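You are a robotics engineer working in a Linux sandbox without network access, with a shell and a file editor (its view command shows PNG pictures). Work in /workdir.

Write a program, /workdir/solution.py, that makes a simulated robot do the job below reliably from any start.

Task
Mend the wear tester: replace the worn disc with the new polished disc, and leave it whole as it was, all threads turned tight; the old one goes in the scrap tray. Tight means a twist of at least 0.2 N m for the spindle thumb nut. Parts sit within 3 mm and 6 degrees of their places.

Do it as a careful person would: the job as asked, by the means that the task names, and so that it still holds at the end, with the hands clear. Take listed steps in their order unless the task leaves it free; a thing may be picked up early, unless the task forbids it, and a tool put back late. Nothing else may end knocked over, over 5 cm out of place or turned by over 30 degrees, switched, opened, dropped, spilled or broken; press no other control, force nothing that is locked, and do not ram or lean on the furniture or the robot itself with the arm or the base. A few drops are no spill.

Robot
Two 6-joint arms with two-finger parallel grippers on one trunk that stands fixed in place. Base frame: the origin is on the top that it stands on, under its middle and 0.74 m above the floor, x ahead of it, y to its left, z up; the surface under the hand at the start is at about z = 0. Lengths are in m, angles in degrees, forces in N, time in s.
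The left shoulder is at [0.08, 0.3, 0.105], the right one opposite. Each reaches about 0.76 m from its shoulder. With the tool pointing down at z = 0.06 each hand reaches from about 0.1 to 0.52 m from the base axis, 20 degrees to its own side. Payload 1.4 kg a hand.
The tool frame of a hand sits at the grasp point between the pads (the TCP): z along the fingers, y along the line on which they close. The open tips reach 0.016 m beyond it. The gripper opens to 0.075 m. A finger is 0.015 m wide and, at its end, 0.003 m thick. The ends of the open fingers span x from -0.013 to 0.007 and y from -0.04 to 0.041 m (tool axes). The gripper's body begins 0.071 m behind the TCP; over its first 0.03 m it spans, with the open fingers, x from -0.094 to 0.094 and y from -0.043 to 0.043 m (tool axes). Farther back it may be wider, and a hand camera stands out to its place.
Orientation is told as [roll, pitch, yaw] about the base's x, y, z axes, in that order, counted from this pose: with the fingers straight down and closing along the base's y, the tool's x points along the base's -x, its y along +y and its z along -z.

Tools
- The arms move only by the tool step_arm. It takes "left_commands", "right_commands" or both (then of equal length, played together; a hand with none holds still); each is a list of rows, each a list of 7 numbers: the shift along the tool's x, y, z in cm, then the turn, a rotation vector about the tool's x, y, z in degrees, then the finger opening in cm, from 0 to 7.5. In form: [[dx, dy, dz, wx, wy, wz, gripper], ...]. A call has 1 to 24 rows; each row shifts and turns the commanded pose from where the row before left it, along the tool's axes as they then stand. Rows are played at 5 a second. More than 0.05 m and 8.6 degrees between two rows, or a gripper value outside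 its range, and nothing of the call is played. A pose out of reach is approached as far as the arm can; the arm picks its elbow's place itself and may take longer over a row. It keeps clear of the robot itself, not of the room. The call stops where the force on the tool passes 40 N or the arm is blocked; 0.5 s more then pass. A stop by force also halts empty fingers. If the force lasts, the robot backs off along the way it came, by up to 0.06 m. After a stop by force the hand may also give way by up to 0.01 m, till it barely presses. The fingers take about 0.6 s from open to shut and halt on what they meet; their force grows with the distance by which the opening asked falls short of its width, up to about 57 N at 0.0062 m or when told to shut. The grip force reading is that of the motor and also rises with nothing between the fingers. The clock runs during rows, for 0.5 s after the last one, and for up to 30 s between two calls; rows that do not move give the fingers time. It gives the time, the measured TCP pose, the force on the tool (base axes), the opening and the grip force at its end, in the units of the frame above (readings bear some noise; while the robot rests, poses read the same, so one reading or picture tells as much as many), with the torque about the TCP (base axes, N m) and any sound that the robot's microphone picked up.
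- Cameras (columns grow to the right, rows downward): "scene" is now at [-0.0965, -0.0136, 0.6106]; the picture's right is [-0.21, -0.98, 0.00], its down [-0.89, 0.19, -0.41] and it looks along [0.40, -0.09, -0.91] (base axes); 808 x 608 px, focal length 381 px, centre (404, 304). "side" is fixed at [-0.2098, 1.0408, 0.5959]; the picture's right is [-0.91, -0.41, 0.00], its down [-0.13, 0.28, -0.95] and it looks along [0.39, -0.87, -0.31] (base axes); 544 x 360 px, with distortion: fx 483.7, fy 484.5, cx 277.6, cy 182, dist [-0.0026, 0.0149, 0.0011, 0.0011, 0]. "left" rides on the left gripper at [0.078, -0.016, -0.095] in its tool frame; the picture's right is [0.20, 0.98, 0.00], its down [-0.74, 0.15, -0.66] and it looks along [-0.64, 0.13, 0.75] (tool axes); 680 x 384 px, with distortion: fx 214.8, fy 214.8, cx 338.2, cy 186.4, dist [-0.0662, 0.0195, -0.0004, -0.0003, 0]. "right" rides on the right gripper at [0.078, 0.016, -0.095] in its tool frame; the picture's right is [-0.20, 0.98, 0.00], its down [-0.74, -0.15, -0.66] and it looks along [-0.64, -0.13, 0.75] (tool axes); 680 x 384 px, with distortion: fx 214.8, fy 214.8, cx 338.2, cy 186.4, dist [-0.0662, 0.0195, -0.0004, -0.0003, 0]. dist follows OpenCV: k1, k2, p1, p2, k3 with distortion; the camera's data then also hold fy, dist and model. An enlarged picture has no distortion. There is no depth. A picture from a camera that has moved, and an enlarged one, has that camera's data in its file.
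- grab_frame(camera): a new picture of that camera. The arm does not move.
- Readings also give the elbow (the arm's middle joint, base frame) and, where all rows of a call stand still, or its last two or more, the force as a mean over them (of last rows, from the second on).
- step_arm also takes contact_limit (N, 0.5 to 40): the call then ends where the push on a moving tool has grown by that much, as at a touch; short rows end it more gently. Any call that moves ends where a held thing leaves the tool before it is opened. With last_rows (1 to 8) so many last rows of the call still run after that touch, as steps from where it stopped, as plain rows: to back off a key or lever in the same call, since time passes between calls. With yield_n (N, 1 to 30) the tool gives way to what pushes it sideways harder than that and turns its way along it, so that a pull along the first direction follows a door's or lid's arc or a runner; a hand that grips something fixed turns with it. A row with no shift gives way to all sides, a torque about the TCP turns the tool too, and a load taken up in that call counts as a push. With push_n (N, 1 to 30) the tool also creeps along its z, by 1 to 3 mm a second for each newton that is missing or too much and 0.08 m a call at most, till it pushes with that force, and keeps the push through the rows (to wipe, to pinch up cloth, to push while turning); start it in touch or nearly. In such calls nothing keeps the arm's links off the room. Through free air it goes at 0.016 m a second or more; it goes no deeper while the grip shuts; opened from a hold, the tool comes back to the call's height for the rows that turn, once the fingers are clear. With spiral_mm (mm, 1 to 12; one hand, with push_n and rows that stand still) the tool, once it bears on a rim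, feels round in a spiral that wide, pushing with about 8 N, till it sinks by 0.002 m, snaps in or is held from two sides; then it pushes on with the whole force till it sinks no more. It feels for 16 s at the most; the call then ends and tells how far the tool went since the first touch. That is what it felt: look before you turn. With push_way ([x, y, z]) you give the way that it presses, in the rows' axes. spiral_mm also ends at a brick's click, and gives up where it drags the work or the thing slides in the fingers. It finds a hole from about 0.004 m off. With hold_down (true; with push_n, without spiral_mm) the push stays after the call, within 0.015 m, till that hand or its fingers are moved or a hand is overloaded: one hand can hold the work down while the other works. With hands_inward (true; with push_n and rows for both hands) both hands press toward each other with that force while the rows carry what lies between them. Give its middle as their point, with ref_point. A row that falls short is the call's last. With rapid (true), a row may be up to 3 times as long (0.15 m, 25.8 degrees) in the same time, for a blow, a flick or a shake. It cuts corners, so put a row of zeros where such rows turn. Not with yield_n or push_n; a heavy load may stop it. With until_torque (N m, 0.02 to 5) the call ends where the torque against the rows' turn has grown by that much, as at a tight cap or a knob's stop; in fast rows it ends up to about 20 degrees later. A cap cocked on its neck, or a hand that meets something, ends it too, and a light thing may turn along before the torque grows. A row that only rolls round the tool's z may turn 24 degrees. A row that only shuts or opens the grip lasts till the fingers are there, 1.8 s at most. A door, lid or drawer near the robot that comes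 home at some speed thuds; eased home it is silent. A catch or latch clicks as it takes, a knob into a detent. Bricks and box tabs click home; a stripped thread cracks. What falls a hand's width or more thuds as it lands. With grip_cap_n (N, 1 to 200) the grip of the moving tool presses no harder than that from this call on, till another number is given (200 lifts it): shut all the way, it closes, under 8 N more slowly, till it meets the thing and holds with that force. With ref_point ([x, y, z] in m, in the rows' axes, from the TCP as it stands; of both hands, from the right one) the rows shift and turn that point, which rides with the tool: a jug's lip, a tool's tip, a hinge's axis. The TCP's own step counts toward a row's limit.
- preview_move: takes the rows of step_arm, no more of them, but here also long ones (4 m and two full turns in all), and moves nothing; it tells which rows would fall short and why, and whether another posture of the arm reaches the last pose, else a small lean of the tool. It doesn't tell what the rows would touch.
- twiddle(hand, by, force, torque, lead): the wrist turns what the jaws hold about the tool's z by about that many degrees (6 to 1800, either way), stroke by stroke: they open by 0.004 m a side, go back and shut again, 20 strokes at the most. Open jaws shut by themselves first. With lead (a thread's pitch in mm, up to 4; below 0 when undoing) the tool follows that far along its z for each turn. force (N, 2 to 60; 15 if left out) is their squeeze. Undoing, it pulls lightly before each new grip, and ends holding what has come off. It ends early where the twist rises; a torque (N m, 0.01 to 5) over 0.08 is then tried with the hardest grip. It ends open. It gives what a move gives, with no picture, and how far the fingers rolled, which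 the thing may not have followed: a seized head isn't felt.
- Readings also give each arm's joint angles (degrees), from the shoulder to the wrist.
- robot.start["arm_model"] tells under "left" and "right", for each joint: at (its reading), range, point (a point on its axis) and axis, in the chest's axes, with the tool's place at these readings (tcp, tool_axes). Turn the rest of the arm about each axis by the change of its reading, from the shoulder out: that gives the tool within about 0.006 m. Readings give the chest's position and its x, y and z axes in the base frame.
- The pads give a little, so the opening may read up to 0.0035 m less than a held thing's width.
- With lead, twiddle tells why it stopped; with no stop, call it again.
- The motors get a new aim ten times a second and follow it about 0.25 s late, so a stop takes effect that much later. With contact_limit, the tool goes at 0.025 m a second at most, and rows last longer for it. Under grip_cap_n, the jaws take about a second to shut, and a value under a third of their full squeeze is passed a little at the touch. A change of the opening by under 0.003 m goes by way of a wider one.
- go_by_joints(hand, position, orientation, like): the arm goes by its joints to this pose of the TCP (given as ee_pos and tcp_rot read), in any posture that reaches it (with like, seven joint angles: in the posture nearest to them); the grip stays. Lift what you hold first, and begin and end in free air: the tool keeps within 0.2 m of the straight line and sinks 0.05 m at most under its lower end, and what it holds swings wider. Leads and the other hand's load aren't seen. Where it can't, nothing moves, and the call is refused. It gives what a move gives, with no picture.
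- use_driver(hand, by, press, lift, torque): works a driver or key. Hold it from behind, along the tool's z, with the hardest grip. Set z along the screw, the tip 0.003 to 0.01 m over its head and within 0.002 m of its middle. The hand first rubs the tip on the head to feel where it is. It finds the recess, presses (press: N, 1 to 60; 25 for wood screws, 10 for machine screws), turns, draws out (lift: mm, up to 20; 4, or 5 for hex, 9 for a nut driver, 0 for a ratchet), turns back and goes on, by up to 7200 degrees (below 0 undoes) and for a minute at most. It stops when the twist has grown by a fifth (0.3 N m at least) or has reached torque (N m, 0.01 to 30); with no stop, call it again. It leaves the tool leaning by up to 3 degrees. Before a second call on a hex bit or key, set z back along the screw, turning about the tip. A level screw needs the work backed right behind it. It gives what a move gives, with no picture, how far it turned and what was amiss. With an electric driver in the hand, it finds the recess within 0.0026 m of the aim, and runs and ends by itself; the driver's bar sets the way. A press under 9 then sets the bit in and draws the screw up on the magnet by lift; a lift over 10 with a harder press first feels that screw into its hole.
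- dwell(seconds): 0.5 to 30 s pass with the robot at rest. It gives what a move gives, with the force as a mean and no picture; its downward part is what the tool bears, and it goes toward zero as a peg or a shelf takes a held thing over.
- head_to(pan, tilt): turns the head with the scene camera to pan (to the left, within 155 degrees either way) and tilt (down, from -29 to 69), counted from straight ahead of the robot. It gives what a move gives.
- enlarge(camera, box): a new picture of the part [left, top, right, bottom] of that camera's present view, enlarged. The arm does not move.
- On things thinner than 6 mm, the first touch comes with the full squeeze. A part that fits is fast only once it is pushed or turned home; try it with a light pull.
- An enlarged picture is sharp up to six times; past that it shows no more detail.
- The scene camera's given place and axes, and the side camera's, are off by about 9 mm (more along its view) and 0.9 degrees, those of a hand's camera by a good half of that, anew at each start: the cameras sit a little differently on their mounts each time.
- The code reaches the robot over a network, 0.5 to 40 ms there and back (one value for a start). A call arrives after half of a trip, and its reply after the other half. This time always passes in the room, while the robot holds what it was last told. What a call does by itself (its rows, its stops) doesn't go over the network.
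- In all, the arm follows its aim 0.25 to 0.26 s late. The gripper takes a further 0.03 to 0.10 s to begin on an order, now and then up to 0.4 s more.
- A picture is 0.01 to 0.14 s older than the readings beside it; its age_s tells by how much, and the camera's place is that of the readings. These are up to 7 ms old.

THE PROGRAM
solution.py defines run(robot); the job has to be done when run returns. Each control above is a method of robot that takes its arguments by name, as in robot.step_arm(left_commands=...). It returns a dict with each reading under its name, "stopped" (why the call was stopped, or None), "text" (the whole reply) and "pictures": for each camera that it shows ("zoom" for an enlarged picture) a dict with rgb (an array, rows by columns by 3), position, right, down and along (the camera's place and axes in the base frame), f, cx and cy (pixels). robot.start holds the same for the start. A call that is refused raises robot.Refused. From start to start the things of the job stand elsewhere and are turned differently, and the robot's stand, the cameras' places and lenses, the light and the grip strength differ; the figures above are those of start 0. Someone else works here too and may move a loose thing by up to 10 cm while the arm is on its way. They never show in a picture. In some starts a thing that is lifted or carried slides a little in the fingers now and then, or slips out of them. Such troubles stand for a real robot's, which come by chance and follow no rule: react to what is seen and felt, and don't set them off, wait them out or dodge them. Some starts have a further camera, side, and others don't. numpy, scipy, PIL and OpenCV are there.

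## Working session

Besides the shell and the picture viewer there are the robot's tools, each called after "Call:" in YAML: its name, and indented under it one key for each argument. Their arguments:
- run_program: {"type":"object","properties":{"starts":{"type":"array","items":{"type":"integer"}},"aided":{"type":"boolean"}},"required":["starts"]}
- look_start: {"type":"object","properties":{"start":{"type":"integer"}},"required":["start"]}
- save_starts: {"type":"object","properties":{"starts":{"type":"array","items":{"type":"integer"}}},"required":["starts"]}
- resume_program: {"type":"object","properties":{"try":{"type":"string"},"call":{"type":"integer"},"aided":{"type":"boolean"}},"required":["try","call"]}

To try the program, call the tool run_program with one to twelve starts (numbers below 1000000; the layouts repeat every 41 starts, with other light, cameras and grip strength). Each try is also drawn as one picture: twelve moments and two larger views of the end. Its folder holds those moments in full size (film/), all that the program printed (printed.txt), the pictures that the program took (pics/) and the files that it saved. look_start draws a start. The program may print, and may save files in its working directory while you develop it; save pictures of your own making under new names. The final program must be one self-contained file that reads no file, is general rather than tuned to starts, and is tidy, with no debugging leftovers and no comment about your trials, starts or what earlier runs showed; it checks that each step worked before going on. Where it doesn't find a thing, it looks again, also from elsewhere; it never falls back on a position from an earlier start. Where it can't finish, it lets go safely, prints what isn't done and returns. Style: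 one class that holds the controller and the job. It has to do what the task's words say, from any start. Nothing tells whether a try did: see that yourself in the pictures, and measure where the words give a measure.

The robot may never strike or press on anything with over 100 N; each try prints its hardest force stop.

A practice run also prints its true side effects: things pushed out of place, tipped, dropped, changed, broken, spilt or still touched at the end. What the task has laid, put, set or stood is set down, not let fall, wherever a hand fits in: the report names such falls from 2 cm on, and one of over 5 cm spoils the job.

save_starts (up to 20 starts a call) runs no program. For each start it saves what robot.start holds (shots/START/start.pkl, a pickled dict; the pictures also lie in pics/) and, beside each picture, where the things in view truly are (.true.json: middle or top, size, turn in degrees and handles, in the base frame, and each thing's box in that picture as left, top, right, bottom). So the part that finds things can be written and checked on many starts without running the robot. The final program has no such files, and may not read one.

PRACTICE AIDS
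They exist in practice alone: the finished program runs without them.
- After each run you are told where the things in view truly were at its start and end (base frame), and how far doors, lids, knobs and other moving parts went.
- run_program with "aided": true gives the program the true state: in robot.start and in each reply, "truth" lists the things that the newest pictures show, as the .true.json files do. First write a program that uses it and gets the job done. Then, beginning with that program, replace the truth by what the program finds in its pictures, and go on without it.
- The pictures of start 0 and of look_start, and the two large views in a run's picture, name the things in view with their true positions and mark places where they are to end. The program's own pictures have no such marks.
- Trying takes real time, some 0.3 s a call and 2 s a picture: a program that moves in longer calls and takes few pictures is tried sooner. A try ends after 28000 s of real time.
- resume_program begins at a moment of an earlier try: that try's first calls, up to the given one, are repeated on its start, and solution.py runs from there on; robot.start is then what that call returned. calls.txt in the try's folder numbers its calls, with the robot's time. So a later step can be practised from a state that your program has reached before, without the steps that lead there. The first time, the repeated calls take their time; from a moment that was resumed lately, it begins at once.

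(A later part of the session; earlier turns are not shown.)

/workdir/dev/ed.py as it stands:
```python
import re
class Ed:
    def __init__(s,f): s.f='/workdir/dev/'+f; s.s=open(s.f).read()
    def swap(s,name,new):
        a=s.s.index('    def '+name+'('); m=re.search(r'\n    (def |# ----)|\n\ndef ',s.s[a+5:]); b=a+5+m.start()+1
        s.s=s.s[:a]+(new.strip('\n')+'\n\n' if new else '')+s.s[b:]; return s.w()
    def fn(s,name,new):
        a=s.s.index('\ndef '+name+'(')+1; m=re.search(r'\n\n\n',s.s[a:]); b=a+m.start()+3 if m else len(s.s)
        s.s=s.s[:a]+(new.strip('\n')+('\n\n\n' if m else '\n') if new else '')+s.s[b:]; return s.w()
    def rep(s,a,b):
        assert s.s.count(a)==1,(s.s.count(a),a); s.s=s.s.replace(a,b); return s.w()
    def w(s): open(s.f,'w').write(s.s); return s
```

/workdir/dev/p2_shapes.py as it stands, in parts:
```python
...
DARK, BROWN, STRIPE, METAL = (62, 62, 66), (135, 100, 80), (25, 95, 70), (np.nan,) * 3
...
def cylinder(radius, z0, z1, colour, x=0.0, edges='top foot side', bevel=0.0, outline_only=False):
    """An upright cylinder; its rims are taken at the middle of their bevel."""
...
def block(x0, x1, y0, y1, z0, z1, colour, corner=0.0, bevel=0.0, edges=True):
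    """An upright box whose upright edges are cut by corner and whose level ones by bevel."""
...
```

```bash
cd /workdir/dev; cat /tmp/e.py | sed -n 381,740p
```

```text
        if found.share < 0.5 or found.count < 25:
            return False
        seen = found.motion @ T
        if root != 'tester':
            T = settled(thing, seen) if self.astray(root) else upright(seen, T[2, 3])
            self.places[root] = ('table', T)
        self.learn_pose(hand, T @ inv(seen) @ self.pose(hand))
        return True
''')
e.swap('look_at_part','''
    def look_at_part(self, hand, name, pivot, sigma, search):
        """Where the hand's camera sees a part that is thought to sit on its support, or None."""
        T = self.where(name)
        bodies = [(THINGS[name].solids, T)]
        view = self.hand_view(hand, padded(corners_of(bodies), search + 0.006))
        others = [body for body in self.standing() if body[0] is not THINGS[name].solids]
        found = self.fit(view, bodies, others + [self.gripper(hand), TABLE], pivot, sigma, search, 1.2 * MM)
        return found.motion @ T if found.share > 0.4 and found.count > 20 else None
''')
e.swap('sits','''
    def sits(self, hand, name):
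        """Whether the hand's camera sees a part where it is thought to be."""
        T = self.where(name)
        if self.places[name][0] == 'tray':
            return self.look_at_part(hand, name, T, [0.015, 0.015, 0.002, 0.02, 0.02, 0.01], 0.03) is not None
        seen = self.look_at_part(hand, name, T, [0.0007, 0.0007, 0.001, 0.01, 0.01, 0.005], 0.0)
        return seen is not None and abs(seen[2, 3] - T[2, 3]) < 3 * MM and tilt_of(seen) < 5
''')
e.rep("[0.0002, 0.0002, 0.0002, 0.02, 0.02, 0.2])","[0.0002, 0.0002, 0.0002, 0.02, 0.02, 0.2], 0.005)")
e.swap('reachable','''
    def reachable(self, hand, T, room=3.5):
        """T, leaning outward as far as it takes to be within reach."""
        q = polar(hand.arm, T)
        choices = (from_polar(hand.arm, q - (0, 0, 0, lean, 0, 0)) for lean in np.arange(0, 45, 1.5))
        return next((choice for choice in choices if self.room(hand, choice) > room), T)
''')
e.swap('clearance','''
    def clearance(self, hand, T, cloud, bodies):
        """The room that the forearm and a cloud on the tool have to known things and the robot, and to strays."""
        points, own = carry(T, cloud), self.links(hand, self.as_read(hand, T))
        other = self.left if hand is self.right else self.right
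        others = [(a, b, radius + 0.025) for a, b, radius in self.links(other, other.read)] + [POLE]
        forearm = np.linspace(*own[2][:2], 6) + hand.offset
        gaps = [distance_to_segment(points, a, b).min() - radius for a, b, radius in own[:2] + others]
        gaps += [distance_to_segment(forearm, a, b).min() - radius - own[2][2] for a, b, radius in others]
        distances = distance_to_bodies(np.vstack([forearm, points]), bodies)
        gaps += [distances[:6].min() - own[2][2], distances[6:].min(), points[:, 2].min()]
        return min(gaps), cell_values(self.stray, points).min()
''')
e.swap('plan_grasp','''
    def plan_grasp(self, name, target, hands):
        """The hand, and the tool's pose on a part, that suit both where it lies and where it is to go."""
        part, support, plans = THINGS[name], self.places[name][0], []
        tips = part.tips if support in THINGS else max(part.tips, 0.8 * MM)
        place = upright(self.where(name), self.where(name)[2, 3])
        for hand in hands:
            for rank, lean in enumerate(part.leans):
                for flip in (0, 180) if name == 'bridge' else (0,):
                    grip = grip_on(part, lean, tips)
                    if name == 'bridge':  # the pin has to rise between the gripper's body and its camera
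                        grip = shift(BUSH) @ turn(z=flip) @ shift(0.02 + 0.09 * np.tan(lean * DEG)) @ grip
                    merit, T = self.best_stance(hand, name, place, grip, np.arange(0, 360, part.symmetry or 10),
                                                engagement(name, support) + 0.008)
                    if target != 'table':
                        merit = min(merit, self.stance_on(hand, name, target, grip)[0])
                    plans.append(NS(merit=merit - 0.15 * rank + 2 * (hand is hands[0]), hand=hand, width=part.width,
                                    grasp=inv(self.where(name)) @ T, way=UP, opening=part.width + 2 * FINGER_ROOM))
        return max(plans, key=lambda plan: plan.merit)

    def plan_rescue(self, name):
        """A grasp on a round part that lies awkwardly; best one by which it can be stood upright."""
        part, T = THINGS[name], self.where(name)
        own = carry(T, surface_points(part.solids, 8 * MM))
        best = NS(merit=-np.inf)
        for hand in self.hands:
            bodies = self.obstacles(hand, name)
            for tool, width in grips_around(part, T):
                way = -tool[:3, 2]
                path = [shift(*way * back) @ tool for back in (0.0, 0.02, 0.04, 0.06)]
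                room = min(self.room(hand, pose) for pose in path)
                tilt = resting_grip(part, inv(tool) @ T)[1]
                merit = (0.3 * min(room, 10) - 2 * (hand is self.left) - abs(wrap(tilt, 90)) / 10 - 5 * round(tilt / 90)
                         - (polar(hand.arm, tool)[5] / 100) ** 2 + way[2])
                if room < 1 or merit + 7 < best.merit:
                    continue
                opening = min(width + 2 * FINGER_ROOM, WIDE_OPEN)
                gaps = [self.clearance(hand, raised(pose, 4 * MM), hand_cloud(opening), bodies) for pose in path]
                known, stray = np.min(gaps, 0)
                scrape = min(distance_to_bodies(own + way * back, bodies).min() for back in (0.01, 0.02, 0.04))
                merit += min(known, 4 * MM) / MM + min(scrape, 0) / MM + 3 * min(stray, 0.02) / 0.02 - 10 * (known < MM)
                if merit > best.merit:
                    best = NS(merit=merit, hand=hand, grasp=inv(T) @ tool, width=width, way=way, opening=opening)
        if best.merit < -25:
            raise RuntimeError(f'the {name} is out of reach')
        return best
''')
e.swap('parking','''
    def parking(self, hand, name, grip, steep):
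        """A tool pose that sets the held part down on bare table, clear of everything, handy for the right arm."""
        part, base = THINGS[name], self.right.arm.base
        under = distance_to_bodies((GRID + 0.003 * UP).reshape(-1, 3), self.standing()).reshape(self.table.shape)
        free = distance_transform_edt((self.table > 0) & (under > 0.005)) * CELL
        spine = np.outer(np.linspace(-1, 1, 7), (part.outline[1] - part.outline[3], 0, 0))
        heading = yaw_of(grip @ FINGERS_DOWN)
        spots = []
        for bearing in np.arange(-110, 111, 5):
            for radius in np.arange(0.19, 0.39, 0.015):
                for roll in (0, -30, 30, -60, 60) if part.symmetry == 360 else (0,):
                    place = shift(*base) @ turn(z=bearing) @ shift(radius) @ turn(z=roll - heading)
                    margin = cell_values(free, carry(place, spine)).min() - part.outline[3]
                    far = np.linalg.norm(place[:2, 3] - self.where('tester')[:2, 3])
                    if margin > 0.012 and np.linalg.norm(place[:3, 3] - hand.arm.base) < 0.5:
                        merit = min(margin, 0.055) / 0.012 - far / 0.25 - abs(radius - 0.27) / 0.15 - abs(roll) / 150
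                        spots.append((merit, place))
        spins = [0] if part.symmetry else range(0, 360, 30) if steep or hand is self.left else (0, -30, 30)
        stances = [(merit + stance[0], stance[1]) for merit, place in sorted(spots, key=lambda spot: -spot[0])[:40]
                   for stance in [self.best_stance(hand, name, place, grip, spins, 0.03)]]
        if not stances:
            raise RuntimeError(f'there is no free place for the {name}')
        return max(stances, key=lambda stance: stance[0])[1]
''')
e.swap('hover_over','''
    def hover(self, hand, goal):
        self.expect_error(hand, goal)
        self.travel(hand, self.reachable(hand, goal))

    def hover_over(self, hand, name, goal):
        """Brings the tool to a pose over a thing and makes sure that the thing is there."""
        self.hover(hand, goal)
        if not self.look_at(hand, name, 0.028):
            self.lose(self.root(name))
''')
e.swap('approach','''
    def approach(self, name, plan):
        """Brings the open fingers to just short of a part."""
        hand = plan.hand

        def goal(back):
            return shift(*plan.way * back) @ self.where(name) @ plan.grasp

        tips = carry(goal(0), FINGERTIP)
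        above = ((corners_of([(THINGS[name].solids, self.where(name))]) - tips) @ plan.way).max()
        top = above + self.extent(name)[1] - THINGS[name].height
        threaded = (name, self.places[name][0]) == ('nut', 'tester')
        hand.opening = NUT_OPENING if threaded else min(plan.opening, WIDE_OPEN)
        self.hover_over(hand, name, goal(top + 0.025))
        self.descend(hand, self.reachable(hand, goal(min(above + 0.006, 0.022))), tries=1)
''')
e.swap('pick','''
    def pick(self, name, plan):
        hand, support = plan.hand, self.places[name][0]
        threaded = (name, support) == ('nut', 'tester')
        self.approach(name, plan)
        free = not threaded or self.nut_rise >= THREAD
        if free:
            self.look_at(hand, name)
            self.descend(hand, self.where(name) @ plan.grasp, 1.2 * MM)
            self.grip(hand, name, plan.width)
            held = centred(inv(self.pose(hand)) @ self.where(name), THINGS[name], plan.width)
        if threaded and not (free and self.comes_up(hand, self.nut_level())):
            self.unscrew(hand, self.where(name) @ plan.grasp)
            held = inv(plan.grasp)
        self.assign(name, hand.name, held)
        hand.holds = name
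        clear = shift(*plan.way * max(engagement(name, support) + 0.008, 0.03 * (plan.way[2] < 1))) @ self.pose(hand)
        self.move(hand, [clear, self.reachable(hand, shift(*plan.way * (0.018 + self.extent(name)[0])) @ clear)], 6 * MM)
        self.look_at_load(hand)
''')
e.swap('release','''
    def release(self, hand, name, support, local):
        hand.holds = None
        self.assign(name, support, local)
        self.set_fingers(hand, hand.width + 2 * FINGER_ROOM)
        top = corners_of([(THINGS[name].solids, self.where(name))])[:, 2].max() + self.extent(name)[1] - THINGS[name].height
        rise = top + 0.02 - carry(self.pose(hand), FINGERTIP)[2]
        self.move(hand, [self.reachable(hand, raised(self.pose(hand), rise * k / 3)) for k in (1, 2, 3)], 0.012)
''')
e.swap('set_down','''
    def set_down(self, hand):
        name, part = hand.holds, THINGS[hand.holds]
        self.survey()
        grip, tilt = resting_grip(part, self.places[name][1])
        goal = self.parking(hand, name, grip, tilt_of(grip) < 152)
        drop = self.extent(name)[0]
        self.hover(hand, raised(goal, drop + 0.04))
        self.descend(hand, raised(goal, drop + 0.012), tries=1)
        sunk = min(lowest(finger_solids(hand.gap), goal), 0)
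        high = self.touch_down(hand, raised(goal, -sunk))
        if high > 0.02:
            raise RuntimeError(f'the {name} met something on its way down')
        self.learn_pose(hand, raised(self.pose(hand), -high))
        T = self.where(name)
        T = tipped(T, middle(part, T), -wrap(tilt_of(T), 90))
        self.release(hand, name, 'table', settled(part, raised(T, -lowest(part.solids, T))))
        if not (self.examine(name) if tilt else self.look_at(hand, name, 0.012)):
            self.lose(name)
''')
e.swap('put_on','''
    def put_on(self, hand, target):
        name = hand.holds
        depth = engagement(name, target)
        T = self.stance_on(hand, name, target, inv(self.places[name][1]))[1]
        local = inv(self.where(target)) @ T @ self.places[name][1]
        aside = carry(turn(z=137 * self.misses), [1.2 * MM * (self.misses > 1), 0, 0])

        def goal(height=0.0):
            return self.where(target) @ shift(*aside + height * UP) @ local @ inv(self.places[name][1])

        hover = depth + 0.028 + self.extent(name)[0] / 2
        if target == 'pin' and not self.pin_known:
            self.hover_over(hand, target, goal(hover) @ shift(-0.025))
            self.look_at_pin(hand)
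        self.hover_over(hand, target, goal(hover))
        self.look_at_load(hand)
        self.descend(hand, self.reachable(hand, goal(depth + 0.012)), tries=1)
        self.misses += 1
        if name == 'nut':
            self.screw(hand, goal(THREAD))
        else:
            self.look_at(hand, target)
            self.descend(hand, goal(depth + 0.003), height_counts=False)
            self.pin_known = False
            if self.touch_down(hand, goal()) > (10 if target == 'tray' else 3) * MM:
                raise RuntimeError(f'the {name} did not go home')
        self.misses = 0
        self.release(hand, name, target, local)
        self.check_seat(hand, name)
''')
e.swap('rehearse','''
    def rehearse(self, hand, T, way):
        """Rolls the tool from the pose T about the spindle, from end to end of the wrist's range, in the way
        that loosens (1) or tightens (-1). Gives this stroke with the aims that keep the tool on its course."""
        def rolled(spin):
            axis = self.where('tester')
            return self.reachable(hand, axis @ turn(z=spin - polar(hand.arm, T)[5]) @ inv(axis) @ T, 5.5)

        free = [spin for spin in range(-120, 121, 5) if self.room(hand, rolled(spin)) > 5.5]
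        if len(free) < 10:
            raise RuntimeError('the nut is out of reach')
        spins, aims = np.linspace(min(free), max(free), 5)[::way], []
        for spin in spins:
            hand.trim = difference(hand.aim, hand.read)
            self.move(hand, [rolled(0)] * (not aims) + [rolled(spin)], 0.06, rapid=True)
            self.look_at(hand, 'tester')
            aims.append(nudged(hand.aim, difference(rolled(spin), self.pose(hand))))
        return NS(first=rolled(spins[0]), angle=spins[-1] - spins[0], aims=aims)
''')
e.rep('''        stroke = self.rehearse(hand, T, 1)
''','''        self.set_fingers(hand, NUT_OPENING)
        stroke = self.rehearse(hand, T, 1)
''')
e.rep('''raised(stroke.first, -15 * MM)], 3 * MM)
        self.follow(hand, [raised(aim, -14 * MM)''','''raised(stroke.first, -18 * MM)], 3 * MM)
        self.follow(hand, [raised(aim, -16 * MM)''')
e.swap('is_at','''
    def is_at(self, name, target):
        support, local = self.places[name]
        if support != target or target == 'table':
            return support == target and not self.astray(name)
        return self.tight if name == 'nut' else (local - seat(name, target))[2, 3] < 3 * MM
''')
e.swap('transfer','''
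    def transfer(self, name, target):
        """Brings a part from wherever it is now to the target; one that lies awkwardly is first stood on the table."""
        for _ in range(6):
            if self.is_at(name, target):
                return
            hand = next((hand for hand in self.hands if hand.holds == name), None)
            if hand is None:
                plan = self.plan_grasp(name, target, [self.left, self.right] if target == 'tray' else [self.right])
                if self.astray(name) or (plan.merit < -5 and self.places[name][0] == 'table' and name != 'bridge'):
                    plan = self.plan_rescue(name)
                hand = plan.hand
                self.make_way(hand)
                if name == 'nut' and self.places[name][0] == target and self.nut_rise < THREAD:
                    self.retighten(plan)
                    continue
                self.pick(name, plan)
            if target != 'table' and self.can_fit(hand, target):
                self.put_on(hand, target)
            else:
                self.set_down(hand)
        raise RuntimeError(f'the {name} cannot be taken in the right way')

    def can_fit(self, hand, target):
        """Whether the held part sits in the fingers so that it can go on the target."""
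        name, held = hand.holds, self.places[hand.holds][1]
        if -held[2, 2] < np.cos((6 if name == 'nut' else MOST_LEAN) * DEG) or (hand is self.left and target != 'tray'):
            return False
        return self.misses % 5 < 4 and self.stance_on(hand, name, target, inv(held))[0] > -5
''')
e.rep('''    # ------------------------------------------------------------ the whole job
''','''    def retighten(self, plan):
        self.approach('nut', plan)
        self.tighten(plan.hand, self.rehearse(plan.hand, self.where('nut') @ plan.grasp, -1))
        self.release(plan.hand, 'nut', 'tester', seat('nut', 'tester'))
        self.check_seat(plan.hand, 'nut')

    # ------------------------------------------------------------ the whole job
''')
e.rep("self.places[name][1])\n        goal = self.parking","self.places[name][1])\n        self.misses = 0\n        goal = self.parking")
e.swap('make_way','''
    def make_way(self, hand):
        """Takes the other arm out of this one's way, and makes this one ready."""
        if hand is self.left and polar(self.right.arm, self.right.read)[0] > -30:
            self.look_out(self.right, -40)
        if hand is self.right and np.linalg.norm(self.left.read[:3, 3] - self.left.home[:3, 3]) > 0.05:
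            self.hover(self.left, self.left.home)
        self.introduce(hand)
''')
e.rep("for attempt in range(5):","for attempt in range(8):")
e.swap('back_off','''
    def back_off(self):
        """After a setback: lifts the hand from among the things, and looks for what is lost."""
        hand = self.active
        if not hand.holds:
            self.set_fingers(hand, max(hand.gap + 2 * FINGER_ROOM, NUT_OPENING))
        lifted = [raised(self.pose(hand), rise) for rise in (0.015, 0.03, 0.045)]
        self.drive(hand, [self.reachable(hand, T) for T in lifted if T[2, 3] < 0.22])
        self.find_lost()

    def find_lost(self):
        for name in THINGS:
            if self.places[name][0] == 'lost':
                self.find(name)
''')
e.swap('prepare','''
    def prepare(self):
        self.first_pictures = [self.survey()]
        self.find_lost()
        self.introduce(self.right)
        self.first_pictures.append(self.survey())
''')
e.rep('''        self.places = {name: (support, seat(name, support)) for name, support in AS_FOUND.items()}
''','''        self.places = {name: ('lost', np.eye(4)) for name in THINGS}
        self.places.update({name: (support, seat(name, support)) for name, support in AS_FOUND.items()})
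''')
e.rep("support = self.places.get(name, ('lost',))[0]","support = self.places[name][0]")
e.rep("if 'stand' not in self.places:","if not self.first_pictures:")
e.rep('''            pin = self.places['pin'][1]
            self.places['pin'] = ('bridge', shift(SEATS['pin', 'bridge'][0] * MM, 0, -PIN_DROP.get(support, PIN_DROP['hand']))
                                  @ turn(z=yaw_of(pin)))''','''            drop = PIN_DROP.get(support, PIN_DROP['hand'])
            self.places['pin'] = ('bridge', shift(BUSH, 0, -drop) @ turn(z=yaw_of(self.places['pin'][1])))''')
e.rep("shift(SEATS['pin', 'bridge'][0] * MM, 0, 12 * MM)","shift(BUSH, 0, 12 * MM)")
e=Ed('p4_things.py')
e.rep("PIN_DROP = {","BUSH = SEATS['pin', 'bridge'][0] * MM\nPIN_DROP = {")
e.fn('centred','''
def centred(held, part, width):
    """A part's pose in the tool frame once the fingers have pushed it to their middle and squared it."""
    height = np.clip(carry(inv(held), [0, 0, 0])[2], 0, part.height) if width == part.width else part.height / 2
    axis = held[:3, 2] * ((1, 0, 1) if width == part.width else (0, 1, 0))
    X = motion([0, 0, 0, *np.cross(held[:3, 2], unit(axis))]) @ at(held, 0)
    if part.symmetry:
        X = X @ turn(z=-wrap(np.arctan2(X[1, 0], X[1, 1]) / DEG, min(part.symmetry, 180)))
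    return at(X, carry(held, height * UP) * (1, 0, 1)) @ shift(z=-height)
''')
```

```bash
cd /workdir/dev; cp /tmp/e.py e_big.py; python3 - <<'E'
s=open('e_big.py').read().split('\n')
s[2]='''Ed('p4_things.py').rep("block(-94, 8, -46, 46, -86, -56, DARK","block(-94, 8, -46, 46, -100, -67, DARK").rep("cylinder(32, -165, -86, DARK","cylinder(32, -165, -100, DARK")'''
open('e_big.py','w').write('\n'.join(s))
E
python3 e_big.py && echo OK; wc -l p*.py; cat p1_math.py p2_shapes.py p3_vision.py
```

```text
OK
    96 p1_math.py
    81 p2_shapes.py
   224 p3_vision.py
   193 p4_things.py
    59 p5_arms.py
   109 p6_table.py
   945 p7_job.py
  1419 prog.py
  3126 total
from functools import lru_cache
from types import SimpleNamespace as NS

import cv2
import numpy as np
from scipy.ndimage import distance_transform_edt, gaussian_filter1d, maximum_filter
from scipy.spatial import ConvexHull
from scipy.spatial.transform import Rotation

MM = 1e-3
DEG = np.pi / 180
UP = np.array([0.0, 0.0, 1.0])
FINGERS_DOWN = np.diag([-1.0, 1.0, -1.0, 1.0])


# ---------------------------------------------------------------- poses (4 x 4 matrices)

def shift(x=0.0, y=0.0, z=0.0):
    T = np.eye(4)
    T[:3, 3] = x, y, z
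    return T


def turn(x=0.0, y=0.0, z=0.0):
    """Pose from a rotation vector in degrees."""
    return motion([0, 0, 0, x * DEG, y * DEG, z * DEG])


def motion(d):
    """Pose from a shift (m) and a rotation vector (rad)."""
    T = shift(*d[:3])
    T[:3, :3] = cv2.Rodrigues(np.array(d[3:], float))[0]
    return T


def rotvec(T):
    return Rotation.from_matrix(T[:3, :3]).as_rotvec()


def inv(T):
    out = np.eye(4)
    out[:3, :3] = T[:3, :3].T
    out[:3, 3] = -T[:3, :3].T @ T[:3, 3]
    return out


def carry(T, points):
    return np.asarray(points) @ T[:3, :3].T + T[:3, 3]


def at(T, position):
    """The orientation of T at another position."""
    out = T.copy()
    out[:3, 3] = position
    return out


def raised(T, height):
    return shift(z=height) @ T


def unit(v):
    return v / np.maximum(np.linalg.norm(v, axis=-1, keepdims=True), 1e-12)


def wrap(angle, period=360.0):
    return (angle + period / 2) % period - period / 2


def yaw_of(T):
    return np.arctan2(T[1, 0], T[0, 0]) / DEG


def tilt_of(T):
    return np.arccos(np.clip(T[2, 2], -1, 1)) / DEG


def upright(T, height):
    """T stood upright at this height."""
    return shift(T[0, 3], T[1, 3], height) @ turn(z=yaw_of(T))


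def difference(A, B):
    """The shift and rotation vector, in base axes, that lead from B to A."""
    return np.r_[A[:3, 3] - B[:3, 3], rotvec(A @ inv(B))]


def nudged(T, d):
    return at(motion(d) @ T, T[:3, 3] + d[:3])


def blend(A, B, s):
    """The pose a share s of the way from A to B."""
    T = A @ motion(np.r_[0, 0, 0, s * rotvec(inv(A) @ B)])
    return at(T, A[:3, 3] + s * (B[:3, 3] - A[:3, 3]))


# ---------------------------------------------------------------- shapes (given in mm)

GREEN, WHITE, RED, PALE = (135, 170, 145), (230, 226, 216), (200, 38, 46), (160, 170, 160)
YELLOW, BLUE, BRASS = (232, 190, 35), (32, 52, 140), (175, 135, 50)
DARK, BROWN, STRIPE, METAL = (62, 62, 66), (135, 100, 80), (25, 95, 70), (np.nan,) * 3


def solid(corners, colour, lines=(), rings=(), barrel=None, wire=0.0, outline_only=False):
    """A convex body and those of its edges that are looked for. With no corners it is a mere
    mark, or a wire of the given radius."""
    corners = np.array(corners, float).reshape(-1, 3) * MM
    planes = np.unique(ConvexHull(corners).equations.round(7), axis=0) if len(corners) else None
    return NS(corners=corners, planes=planes, colour=np.array(colour, float), wire=wire * MM,
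              outline_only=outline_only, lines=[np.array(line, float) * MM for line in lines],
              rings=[np.array(ring, float) * MM for ring in rings],
              barrel=None if barrel is None else np.array(barrel, float) * MM)


def cylinder(radius, z0, z1, colour, x=0.0, edges='top foot side', bevel=0.0, outline_only=False):
    """An upright cylinder; its rims are taken at the middle of their bevel."""
    rim, foot, top = radius - bevel / 2, z0 + bevel / 2, z1 - bevel / 2
    corners = [(x + rim * np.cos(a), rim * np.sin(a), z) for a in np.arange(32) * np.pi / 16 for z in (foot, top)]
    rings = [(x, 0, z, rim) for name, z in (('foot', foot), ('top', top)) if name in edges]
    barrel = (x, radius, radius, z0 + bevel, z1 - bevel) if 'side' in edges else None
    return solid(corners, colour, rings=rings, barrel=barrel, outline_only=outline_only)


def cone(r0, z0, r1, z1, colour):
    """An upright cone from radius r0 at z0 to a blunt tip of radius r1 at z1."""
    corners = [(r * np.cos(a), r * np.sin(a), z) for a in np.arange(16) * np.pi / 8 for r, z in ((r0, z0), (r1, z1))]
    return solid(corners, colour, rings=[(0, 0, z1, r1)], barrel=(0, r0, r1, z0, z1))


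def block(x0, x1, y0, y1, z0, z1, colour, corner=0.0, bevel=0.0, edges=True):
    """An upright box whose upright edges are cut by corner and whose level ones by bevel."""
    levels = [(z0, bevel), (z0 + bevel, 0), (z1 - bevel, 0), (z1, bevel)] if bevel else [(z0, 0), (z1, 0)]
    lines = []
    for z, inset in levels:
        lines += [[(x0 + corner, y, z), (x1 - corner, y, z)] for y in (y0 + inset, y1 - inset)]
        lines += [[(x, y0 + corner, z), (x, y1 - corner, z)] for x in (x0 + inset, x1 - inset)]
    return solid(lines, colour, lines if edges else (), outline_only=bevel > 0)


def hexagon(across, z0, z1, colour):
    """An upright six-sided prism with two flats facing along y."""
    rim = [(across / 3 ** 0.5 * np.cos(a), across / 3 ** 0.5 * np.sin(a)) for a in np.arange(7) * np.pi / 3]
    lines = [[(*a, z), (*b, z)] for a, b in zip(rim, rim[1:]) for z in (z0, z1)]
    return solid(lines, colour, lines + [[(*a, z0), (*a, z1)] for a in rim[1:]], outline_only=True)


def corners_of(bodies):
    return np.vstack([carry(T, solid.corners) for solids, T in bodies for solid in solids])


def surface_points(solids, spacing):
    """Points spread over the faces of the solids."""
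    clouds = []
    for corners in (s.corners for s in solids if len(s.corners)):
        for a, b, c in corners[ConvexHull(corners).simplices]:
            n = int(max(np.linalg.norm(b - a), np.linalg.norm(c - a), np.linalg.norm(c - b)) / spacing) + 1
            u, v = np.triu_indices(n + 1)
            clouds.append(a + np.outer(u / n, b - a) + np.outer(1 - v / n, c - a))
    points = np.vstack(clouds)
    return points[np.unique((points / spacing).round(), axis=0, return_index=True)[1]]


def distance_to_bodies(points, bodies):
    """Each point's distance to the nearest solid (a lower bound, negative inside)."""
    nearest = np.full(len(points), np.inf)
    for solids, T in bodies:
        local = carry(inv(T), points)
        for solid in solids:
            if solid.planes is not None:
                nearest = np.minimum(nearest, (solid.planes[:, :3] @ local.T + solid.planes[:, 3:]).max(0))
    return nearest


def distance_to_segment(points, a, b):
    s = np.clip((points - a) @ (b - a) / max((b - a) @ (b - a), 1e-9), 0, 1)
    return np.linalg.norm(points - a - np.outer(s, b - a), axis=1)

# ---------------------------------------------------------------- fitting shapes to pictures

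def make_view(picture, pose=None):
    """A picture with its lens; pose is the camera's (x right, y down, z along the view)."""
    if pose is None:
        axes = np.array([picture['right'], picture['down'], picture['along']]).T
        pose = shift(*picture['position'])
        pose[:3, :3] = Rotation.from_matrix(axes).as_matrix()
    rgb = np.asarray(picture['rgb'], np.float32)
    return NS(rgb=rgb, pose=pose, dist=picture.get('dist'), size=np.array(rgb.shape[1::-1]),
              f=np.array([picture['f'], picture.get('fy', picture['f'])]),
              c=np.array([picture['cx'], picture['cy']]) - 0.5)


def project(view, points):
    local = carry(inv(view.pose), points)
    xy = local[..., :2] / np.maximum(local[..., 2:], MM)
    if view.dist is not None:
        k1, k2, p1, p2, k3 = view.dist
        x, y = xy[..., 0], xy[..., 1]
        r2 = np.minimum(x * x + y * y, 6.0)
        gain = 1 + r2 * (k1 + r2 * (k2 + r2 * k3))
        xy = np.stack([x * gain + 2 * p1 * x * y + p2 * (r2 + 2 * x * x),
                       y * gain + 2 * p2 * x * y + p1 * (r2 + 2 * y * y)], -1)
    return xy * view.f + view.c


def in_picture(view, pixels, margin=0.0):
    return np.all((pixels >= margin) & (pixels <= view.size - 1 - margin), -1)


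def back_project(view, pixels, height):
    """Where the rays through these pixels meet a level plane."""
    xy = (np.asarray(pixels, float).reshape(-1, 2) - view.c) / view.f
    if view.dist is not None:
        xy = cv2.undistortPoints(xy[:, None], np.eye(3), np.array(view.dist, float))[:, 0]
    rays = np.c_[xy, np.ones(len(xy))] @ view.pose[:3, :3].T
    eye = view.pose[:3, 3]
    return eye + rays * ((height - eye[2]) / np.minimum(rays[:, 2], -1e-6))[:, None]


def sample(image, pixels):
    grid = np.asarray(pixels, np.float32).reshape(len(pixels), -1, 2)
    values = cv2.remap(image, grid, None, cv2.INTER_LINEAR, borderMode=cv2.BORDER_REPLICATE)
    return values.reshape(np.shape(pixels)[:-1] + image.shape[2:])


def cast(bodies, eye, points, grow=0.0):
    """For rays from the eye through the points: the first hit (1 = at the point) and its colour."""
    first = np.full(len(points), np.inf)
    colour = np.full((len(points), 3), np.nan)
    for solids, T in bodies:
        origin = carry(inv(T), eye)
        rays = carry(inv(T), points) - origin
        for solid in solids:
            if solid.planes is None:
                continue
            slope = rays @ solid.planes[:, :3].T
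            outside = solid.planes[:, :3] @ origin + solid.planes[:, 3] - grow
            t = -outside / np.where(np.abs(slope) < 1e-12, 1e-12, slope)
            entries = np.where(slope < 0, t, -np.inf)
            enter, leave = entries.max(1), np.where(slope < 0, np.inf, t).min(1)
            hit = (enter < leave) & (enter > 0) & (enter < first)
            facing_up = solid.planes[entries[hit].argmax(1), :3] @ T[2, :3]
            first[hit] = enter[hit]
            colour[hit] = np.outer(0.75 + 0.25 * np.maximum(facing_up, 0), solid.colour)
    return first, colour


def contours(bodies, eye, spacing):
    """Points and tangents along the bodies' edges and silhouettes, and each point's solid."""
    points, tangents, owners = [], [], []
    for solids, T in bodies:
        origin = carry(inv(T), eye)
        for solid in solids:
            lines, curves = list(solid.lines), []
            if solid.barrel is not None:
                x, r0, r1, z0, z1 = solid.barrel
                away = origin[:2] - (x, 0)
                radius = r0 + (r1 - r0) * (origin[2] - z0) / (z1 - z0)
                spread = np.arccos(np.clip(radius / max(np.linalg.norm(away), 1e-9), -1, 1))
                for a in np.arctan2(away[1], away[0]) + np.array([spread, -spread]):
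                    lines.append(np.array([(x + r * np.cos(a), r * np.sin(a), z) for r, z in ((r0, z0), (r1, z1))]))
            for a, b in lines:
                n = max(int(np.linalg.norm(b - a) / spacing + 0.37), 1)
                curves.append((a + np.outer((np.arange(n) + 0.75) / (n + 0.5), b - a), np.tile(unit(b - a), (n, 1))))
            for x, y, z, radius in solid.rings:
                n = max(int(2 * np.pi * radius / spacing + 0.37), 12)
                cos, sin = np.cos(np.arange(n) * 2 * np.pi / n), np.sin(np.arange(n) * 2 * np.pi / n)
                curves.append((np.c_[x + radius * cos, y + radius * sin, np.full(n, z)], np.c_[-sin, cos, 0 * cos]))
            for curve, tangent in curves:
                for side in (1, -1) if solid.wire else (1,):
                    outward = unit(np.cross(side * tangent, curve - origin))
                    points.append(carry(T, curve + solid.wire * outward))
                    tangents.append(side * tangent @ T[:3, :3].T)
                    owners += [solid] * len(curve)
    return np.vstack(points), np.vstack(tangents), owners


def visible_edges(view, bodies, others, spacing):
    """Edge points of the bodies that this view shows, with the change of colour across each."""
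    eye, scene = view.pose[:3, 3], bodies + others
    points, tangents, owners = contours(bodies, eye, spacing)
    ahead = (points - eye) @ view.pose[:3, 2] > 0.02
    index = np.flatnonzero(ahead & in_picture(view, project(view, points), 3))
    wire = np.array([owners[i].wire for i in index])
    clearance = (cast(scene, eye, points[index], -0.35 * MM)[0] - 1) * np.linalg.norm(points[index] - eye, axis=1)
    index = index[clearance > -2 * wire]
    points, across = points[index], unit(np.cross(tangents[index], points[index] - eye))
    pixels = project(view, points)
    along = unit(project(view, points + 0.1 * MM * tangents[index]) - pixels)
    normal = np.c_[-along[:, 1], along[:, 0]]
    normal *= np.sign(np.sum(normal * (project(view, points + MM * across) - pixels), 1))[:, None]
    (far_a, colour_a), (far_b, colour_b) = (cast(scene, eye, points + side * 0.8 * MM * across) for side in (-1, 1))
    far_a, far_b = ((far - 1) * np.linalg.norm(points - eye, axis=1) for far in (far_a, far_b))
    keep = np.minimum(far_a, far_b) > -9 * MM
    for k, i in enumerate(index):
        if owners[i].wire:
            colour_a[k] = owners[i].colour
        elif owners[i].planes is None:
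            colour_a[k] = np.nan
        elif owners[i].outline_only:
            keep[k] &= np.ptp(np.nan_to_num(unit(np.array([colour_a[k], colour_b[k]]))), axis=0).max() > 1e-6
    change = colour_b - colour_a
    keep &= ~(np.linalg.norm(change, axis=1) < 12)
    return NS(index=index[keep], points=points[keep], pixels=pixels[keep], normal=normal[keep],
              along=along[keep], change=unit(change[keep]))


def edge_strength(gradient, change):
    """How well colour gradients (edge, place, rgb) match the expected changes; 0 to 1."""
    size = np.linalg.norm(gradient, axis=-1)
    signed = np.sum(gradient * change[:, None], -1)
    signed = np.where(signed > 0.45 * size, signed, 0.0)
    strength = np.where(np.isnan(change[:, :1]), 0.6 * size, signed)
    return strength / (strength + 12.0)


def match_edges(view, edges, reach):
    """Pixel offset along each normal to the best picture edge, and that edge's strength."""
    steps = np.arange(-reach - 3, reach + 3.01, 0.5)
    line = edges.pixels[:, None] + steps[:, None] * edges.normal[:, None]
    profile = sum(sample(view.rgb, line + k * edges.along[:, None]) for k in (-1.5, 0, 1.5)) / 3
    strength = edge_strength(2 * gaussian_filter1d(profile, 1.6, axis=1, order=1), edges.change)
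    left, mid, right = strength[:, :-2], strength[:, 1:-1], strength[:, 2:]
    peaks = (mid > left) & (mid >= right) & (mid > 0.17) & (np.abs(steps[1:-1]) <= reach)
    merit = peaks * mid * np.exp(-0.5 * (steps[1:-1] / (0.7 * reach)) ** 2)
    rows, best = np.arange(len(merit)), merit.argmax(1)
    a, b, c = left[rows, best], mid[rows, best], right[rows, best]
    fine = np.clip(0.25 * (a - c) / np.minimum(a - 2 * b + c, -1e-9), -0.25, 0.25)
    return steps[1:-1][best] + fine, np.where(merit[rows, best] > 0, b, 0.0)


def likely_shifts(view, edges, reach, count):
    """The picture shifts, up to reach pixels, at which the expected edges show best."""
    pick = np.linspace(0, len(edges.pixels) - 1, min(len(edges.pixels), 260)).astype(int)
    step = max(reach / 16, 1.0)
    soft = cv2.GaussianBlur(view.rgb, (0, 0), step)
    span = np.arange(-reach, reach + 0.01, step)
    grid = np.stack(np.meshgrid(span, span), -1).reshape(-1, 2)
    spots, reach_out = edges.pixels[pick, None] + grid, step * edges.normal[pick, None]
    gradient = (sample(soft, spots + reach_out) - sample(soft, spots - reach_out)) / 2
    score = edge_strength(gradient, edges.change[pick]).mean(0).reshape(len(span), -1)
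    peaks = np.flatnonzero((score == maximum_filter(score, 5)) & (score > 0.75 * score.max()))
    return grid[peaks[np.argsort(-score.ravel()[peaks])][:count]]


def pixel_jacobian(view, points, pivot):
    """Pixels per small motion of the points, the motion given in the pivot's frame."""
    base = project(view, points)
    moved = [carry(pivot @ motion(1e-5 * e) @ inv(pivot), points) for e in np.eye(6)]
    return np.stack([(project(view, m) - base) / 1e-5 for m in moved], -1)


def fit_shapes(views, bodies, others, pivot, sigma, search, spacing=2.5 * MM):
    """Moves the bodies as one until their edges lie on those in the views.

    sigma is the expected error (3 shifts, 3 turns in the pivot's frame) and search the farthest
    that an edge may be off (m). Gives the motion, the share of edges found and their number.
    """
    prior = np.diag(1 / np.square(sigma))

    def moved(d):
        D = pivot @ motion(d) @ inv(pivot)
        return D, [(solids, D @ T) for solids, T in bodies]

    def refine(d, reaches):
        for reach in reaches:
            D, now = moved(d)
            rows, offsets, strengths = [np.zeros((0, 6))], [[]], [[]]
            for view in views:
                edges = visible_edges(view, now, others, spacing)
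                if len(edges.points):
                    scale = max(view.f[0] / np.median(np.linalg.norm(edges.points - view.pose[:3, 3], axis=1))
                                * 0.55 * MM, 1.0)
                    offset, strength = match_edges(view, edges, reach * scale)
                    J = pixel_jacobian(view, edges.points, at(pivot, carry(D, pivot[:3, 3])))
                    rows.append(np.einsum('ni,nij->nj', edges.normal, J) / np.sqrt(scale))
                    offsets.append(offset / np.sqrt(scale))
                    strengths.append(strength)
            J, offset, strength = np.vstack(rows), np.concatenate(offsets), np.concatenate(strengths)
            step = np.zeros(6)
            for width in np.array([1.6, 1.2, 0.9, 0.7, 0.7]) * reach:
                weight = strength * np.maximum(1 - ((offset - J @ step) / width) ** 2, 0) ** 2
                information = J.T @ (weight[:, None] * J) + prior
                step = np.linalg.solve(information, J.T @ (weight * offset) - prior @ d)
            d = np.r_[d[:3] + step[:3], rotvec(motion(step) @ motion(d))]
        good = (strength > 0) & (np.abs(offset - J @ step) < 1.0)
        return NS(d=d, motion=moved(d)[0], count=int(good.sum()), share=good.sum() / max(len(good), 1),
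                  merit=weight.sum() / (len(good) + 20), spread=np.sqrt(np.diag(np.linalg.inv(information))))

    view = views[0]
    edges = visible_edges(view, bodies, others, spacing)
    starts = [np.zeros(6)]
    if len(edges.points) >= 8:
        reach = search * view.f[0] / np.median(np.linalg.norm(edges.points - view.pose[:3, 3], axis=1))
        if reach > 4:
            J = pixel_jacobian(view, edges.points, pivot)
            gain = np.linalg.solve(np.einsum('nij,nik->jk', J, J) / len(J) + prior, J.mean(0).T)
            starts += [gain @ s for s in likely_shifts(view, edges, reach, 3) if np.abs(s).max() > 2]
    best = max((refine(d, (7, 5, 3.5)) for d in starts), key=lambda found: found.merit)
    return refine(best.d, (3, 2.5, 2))
```

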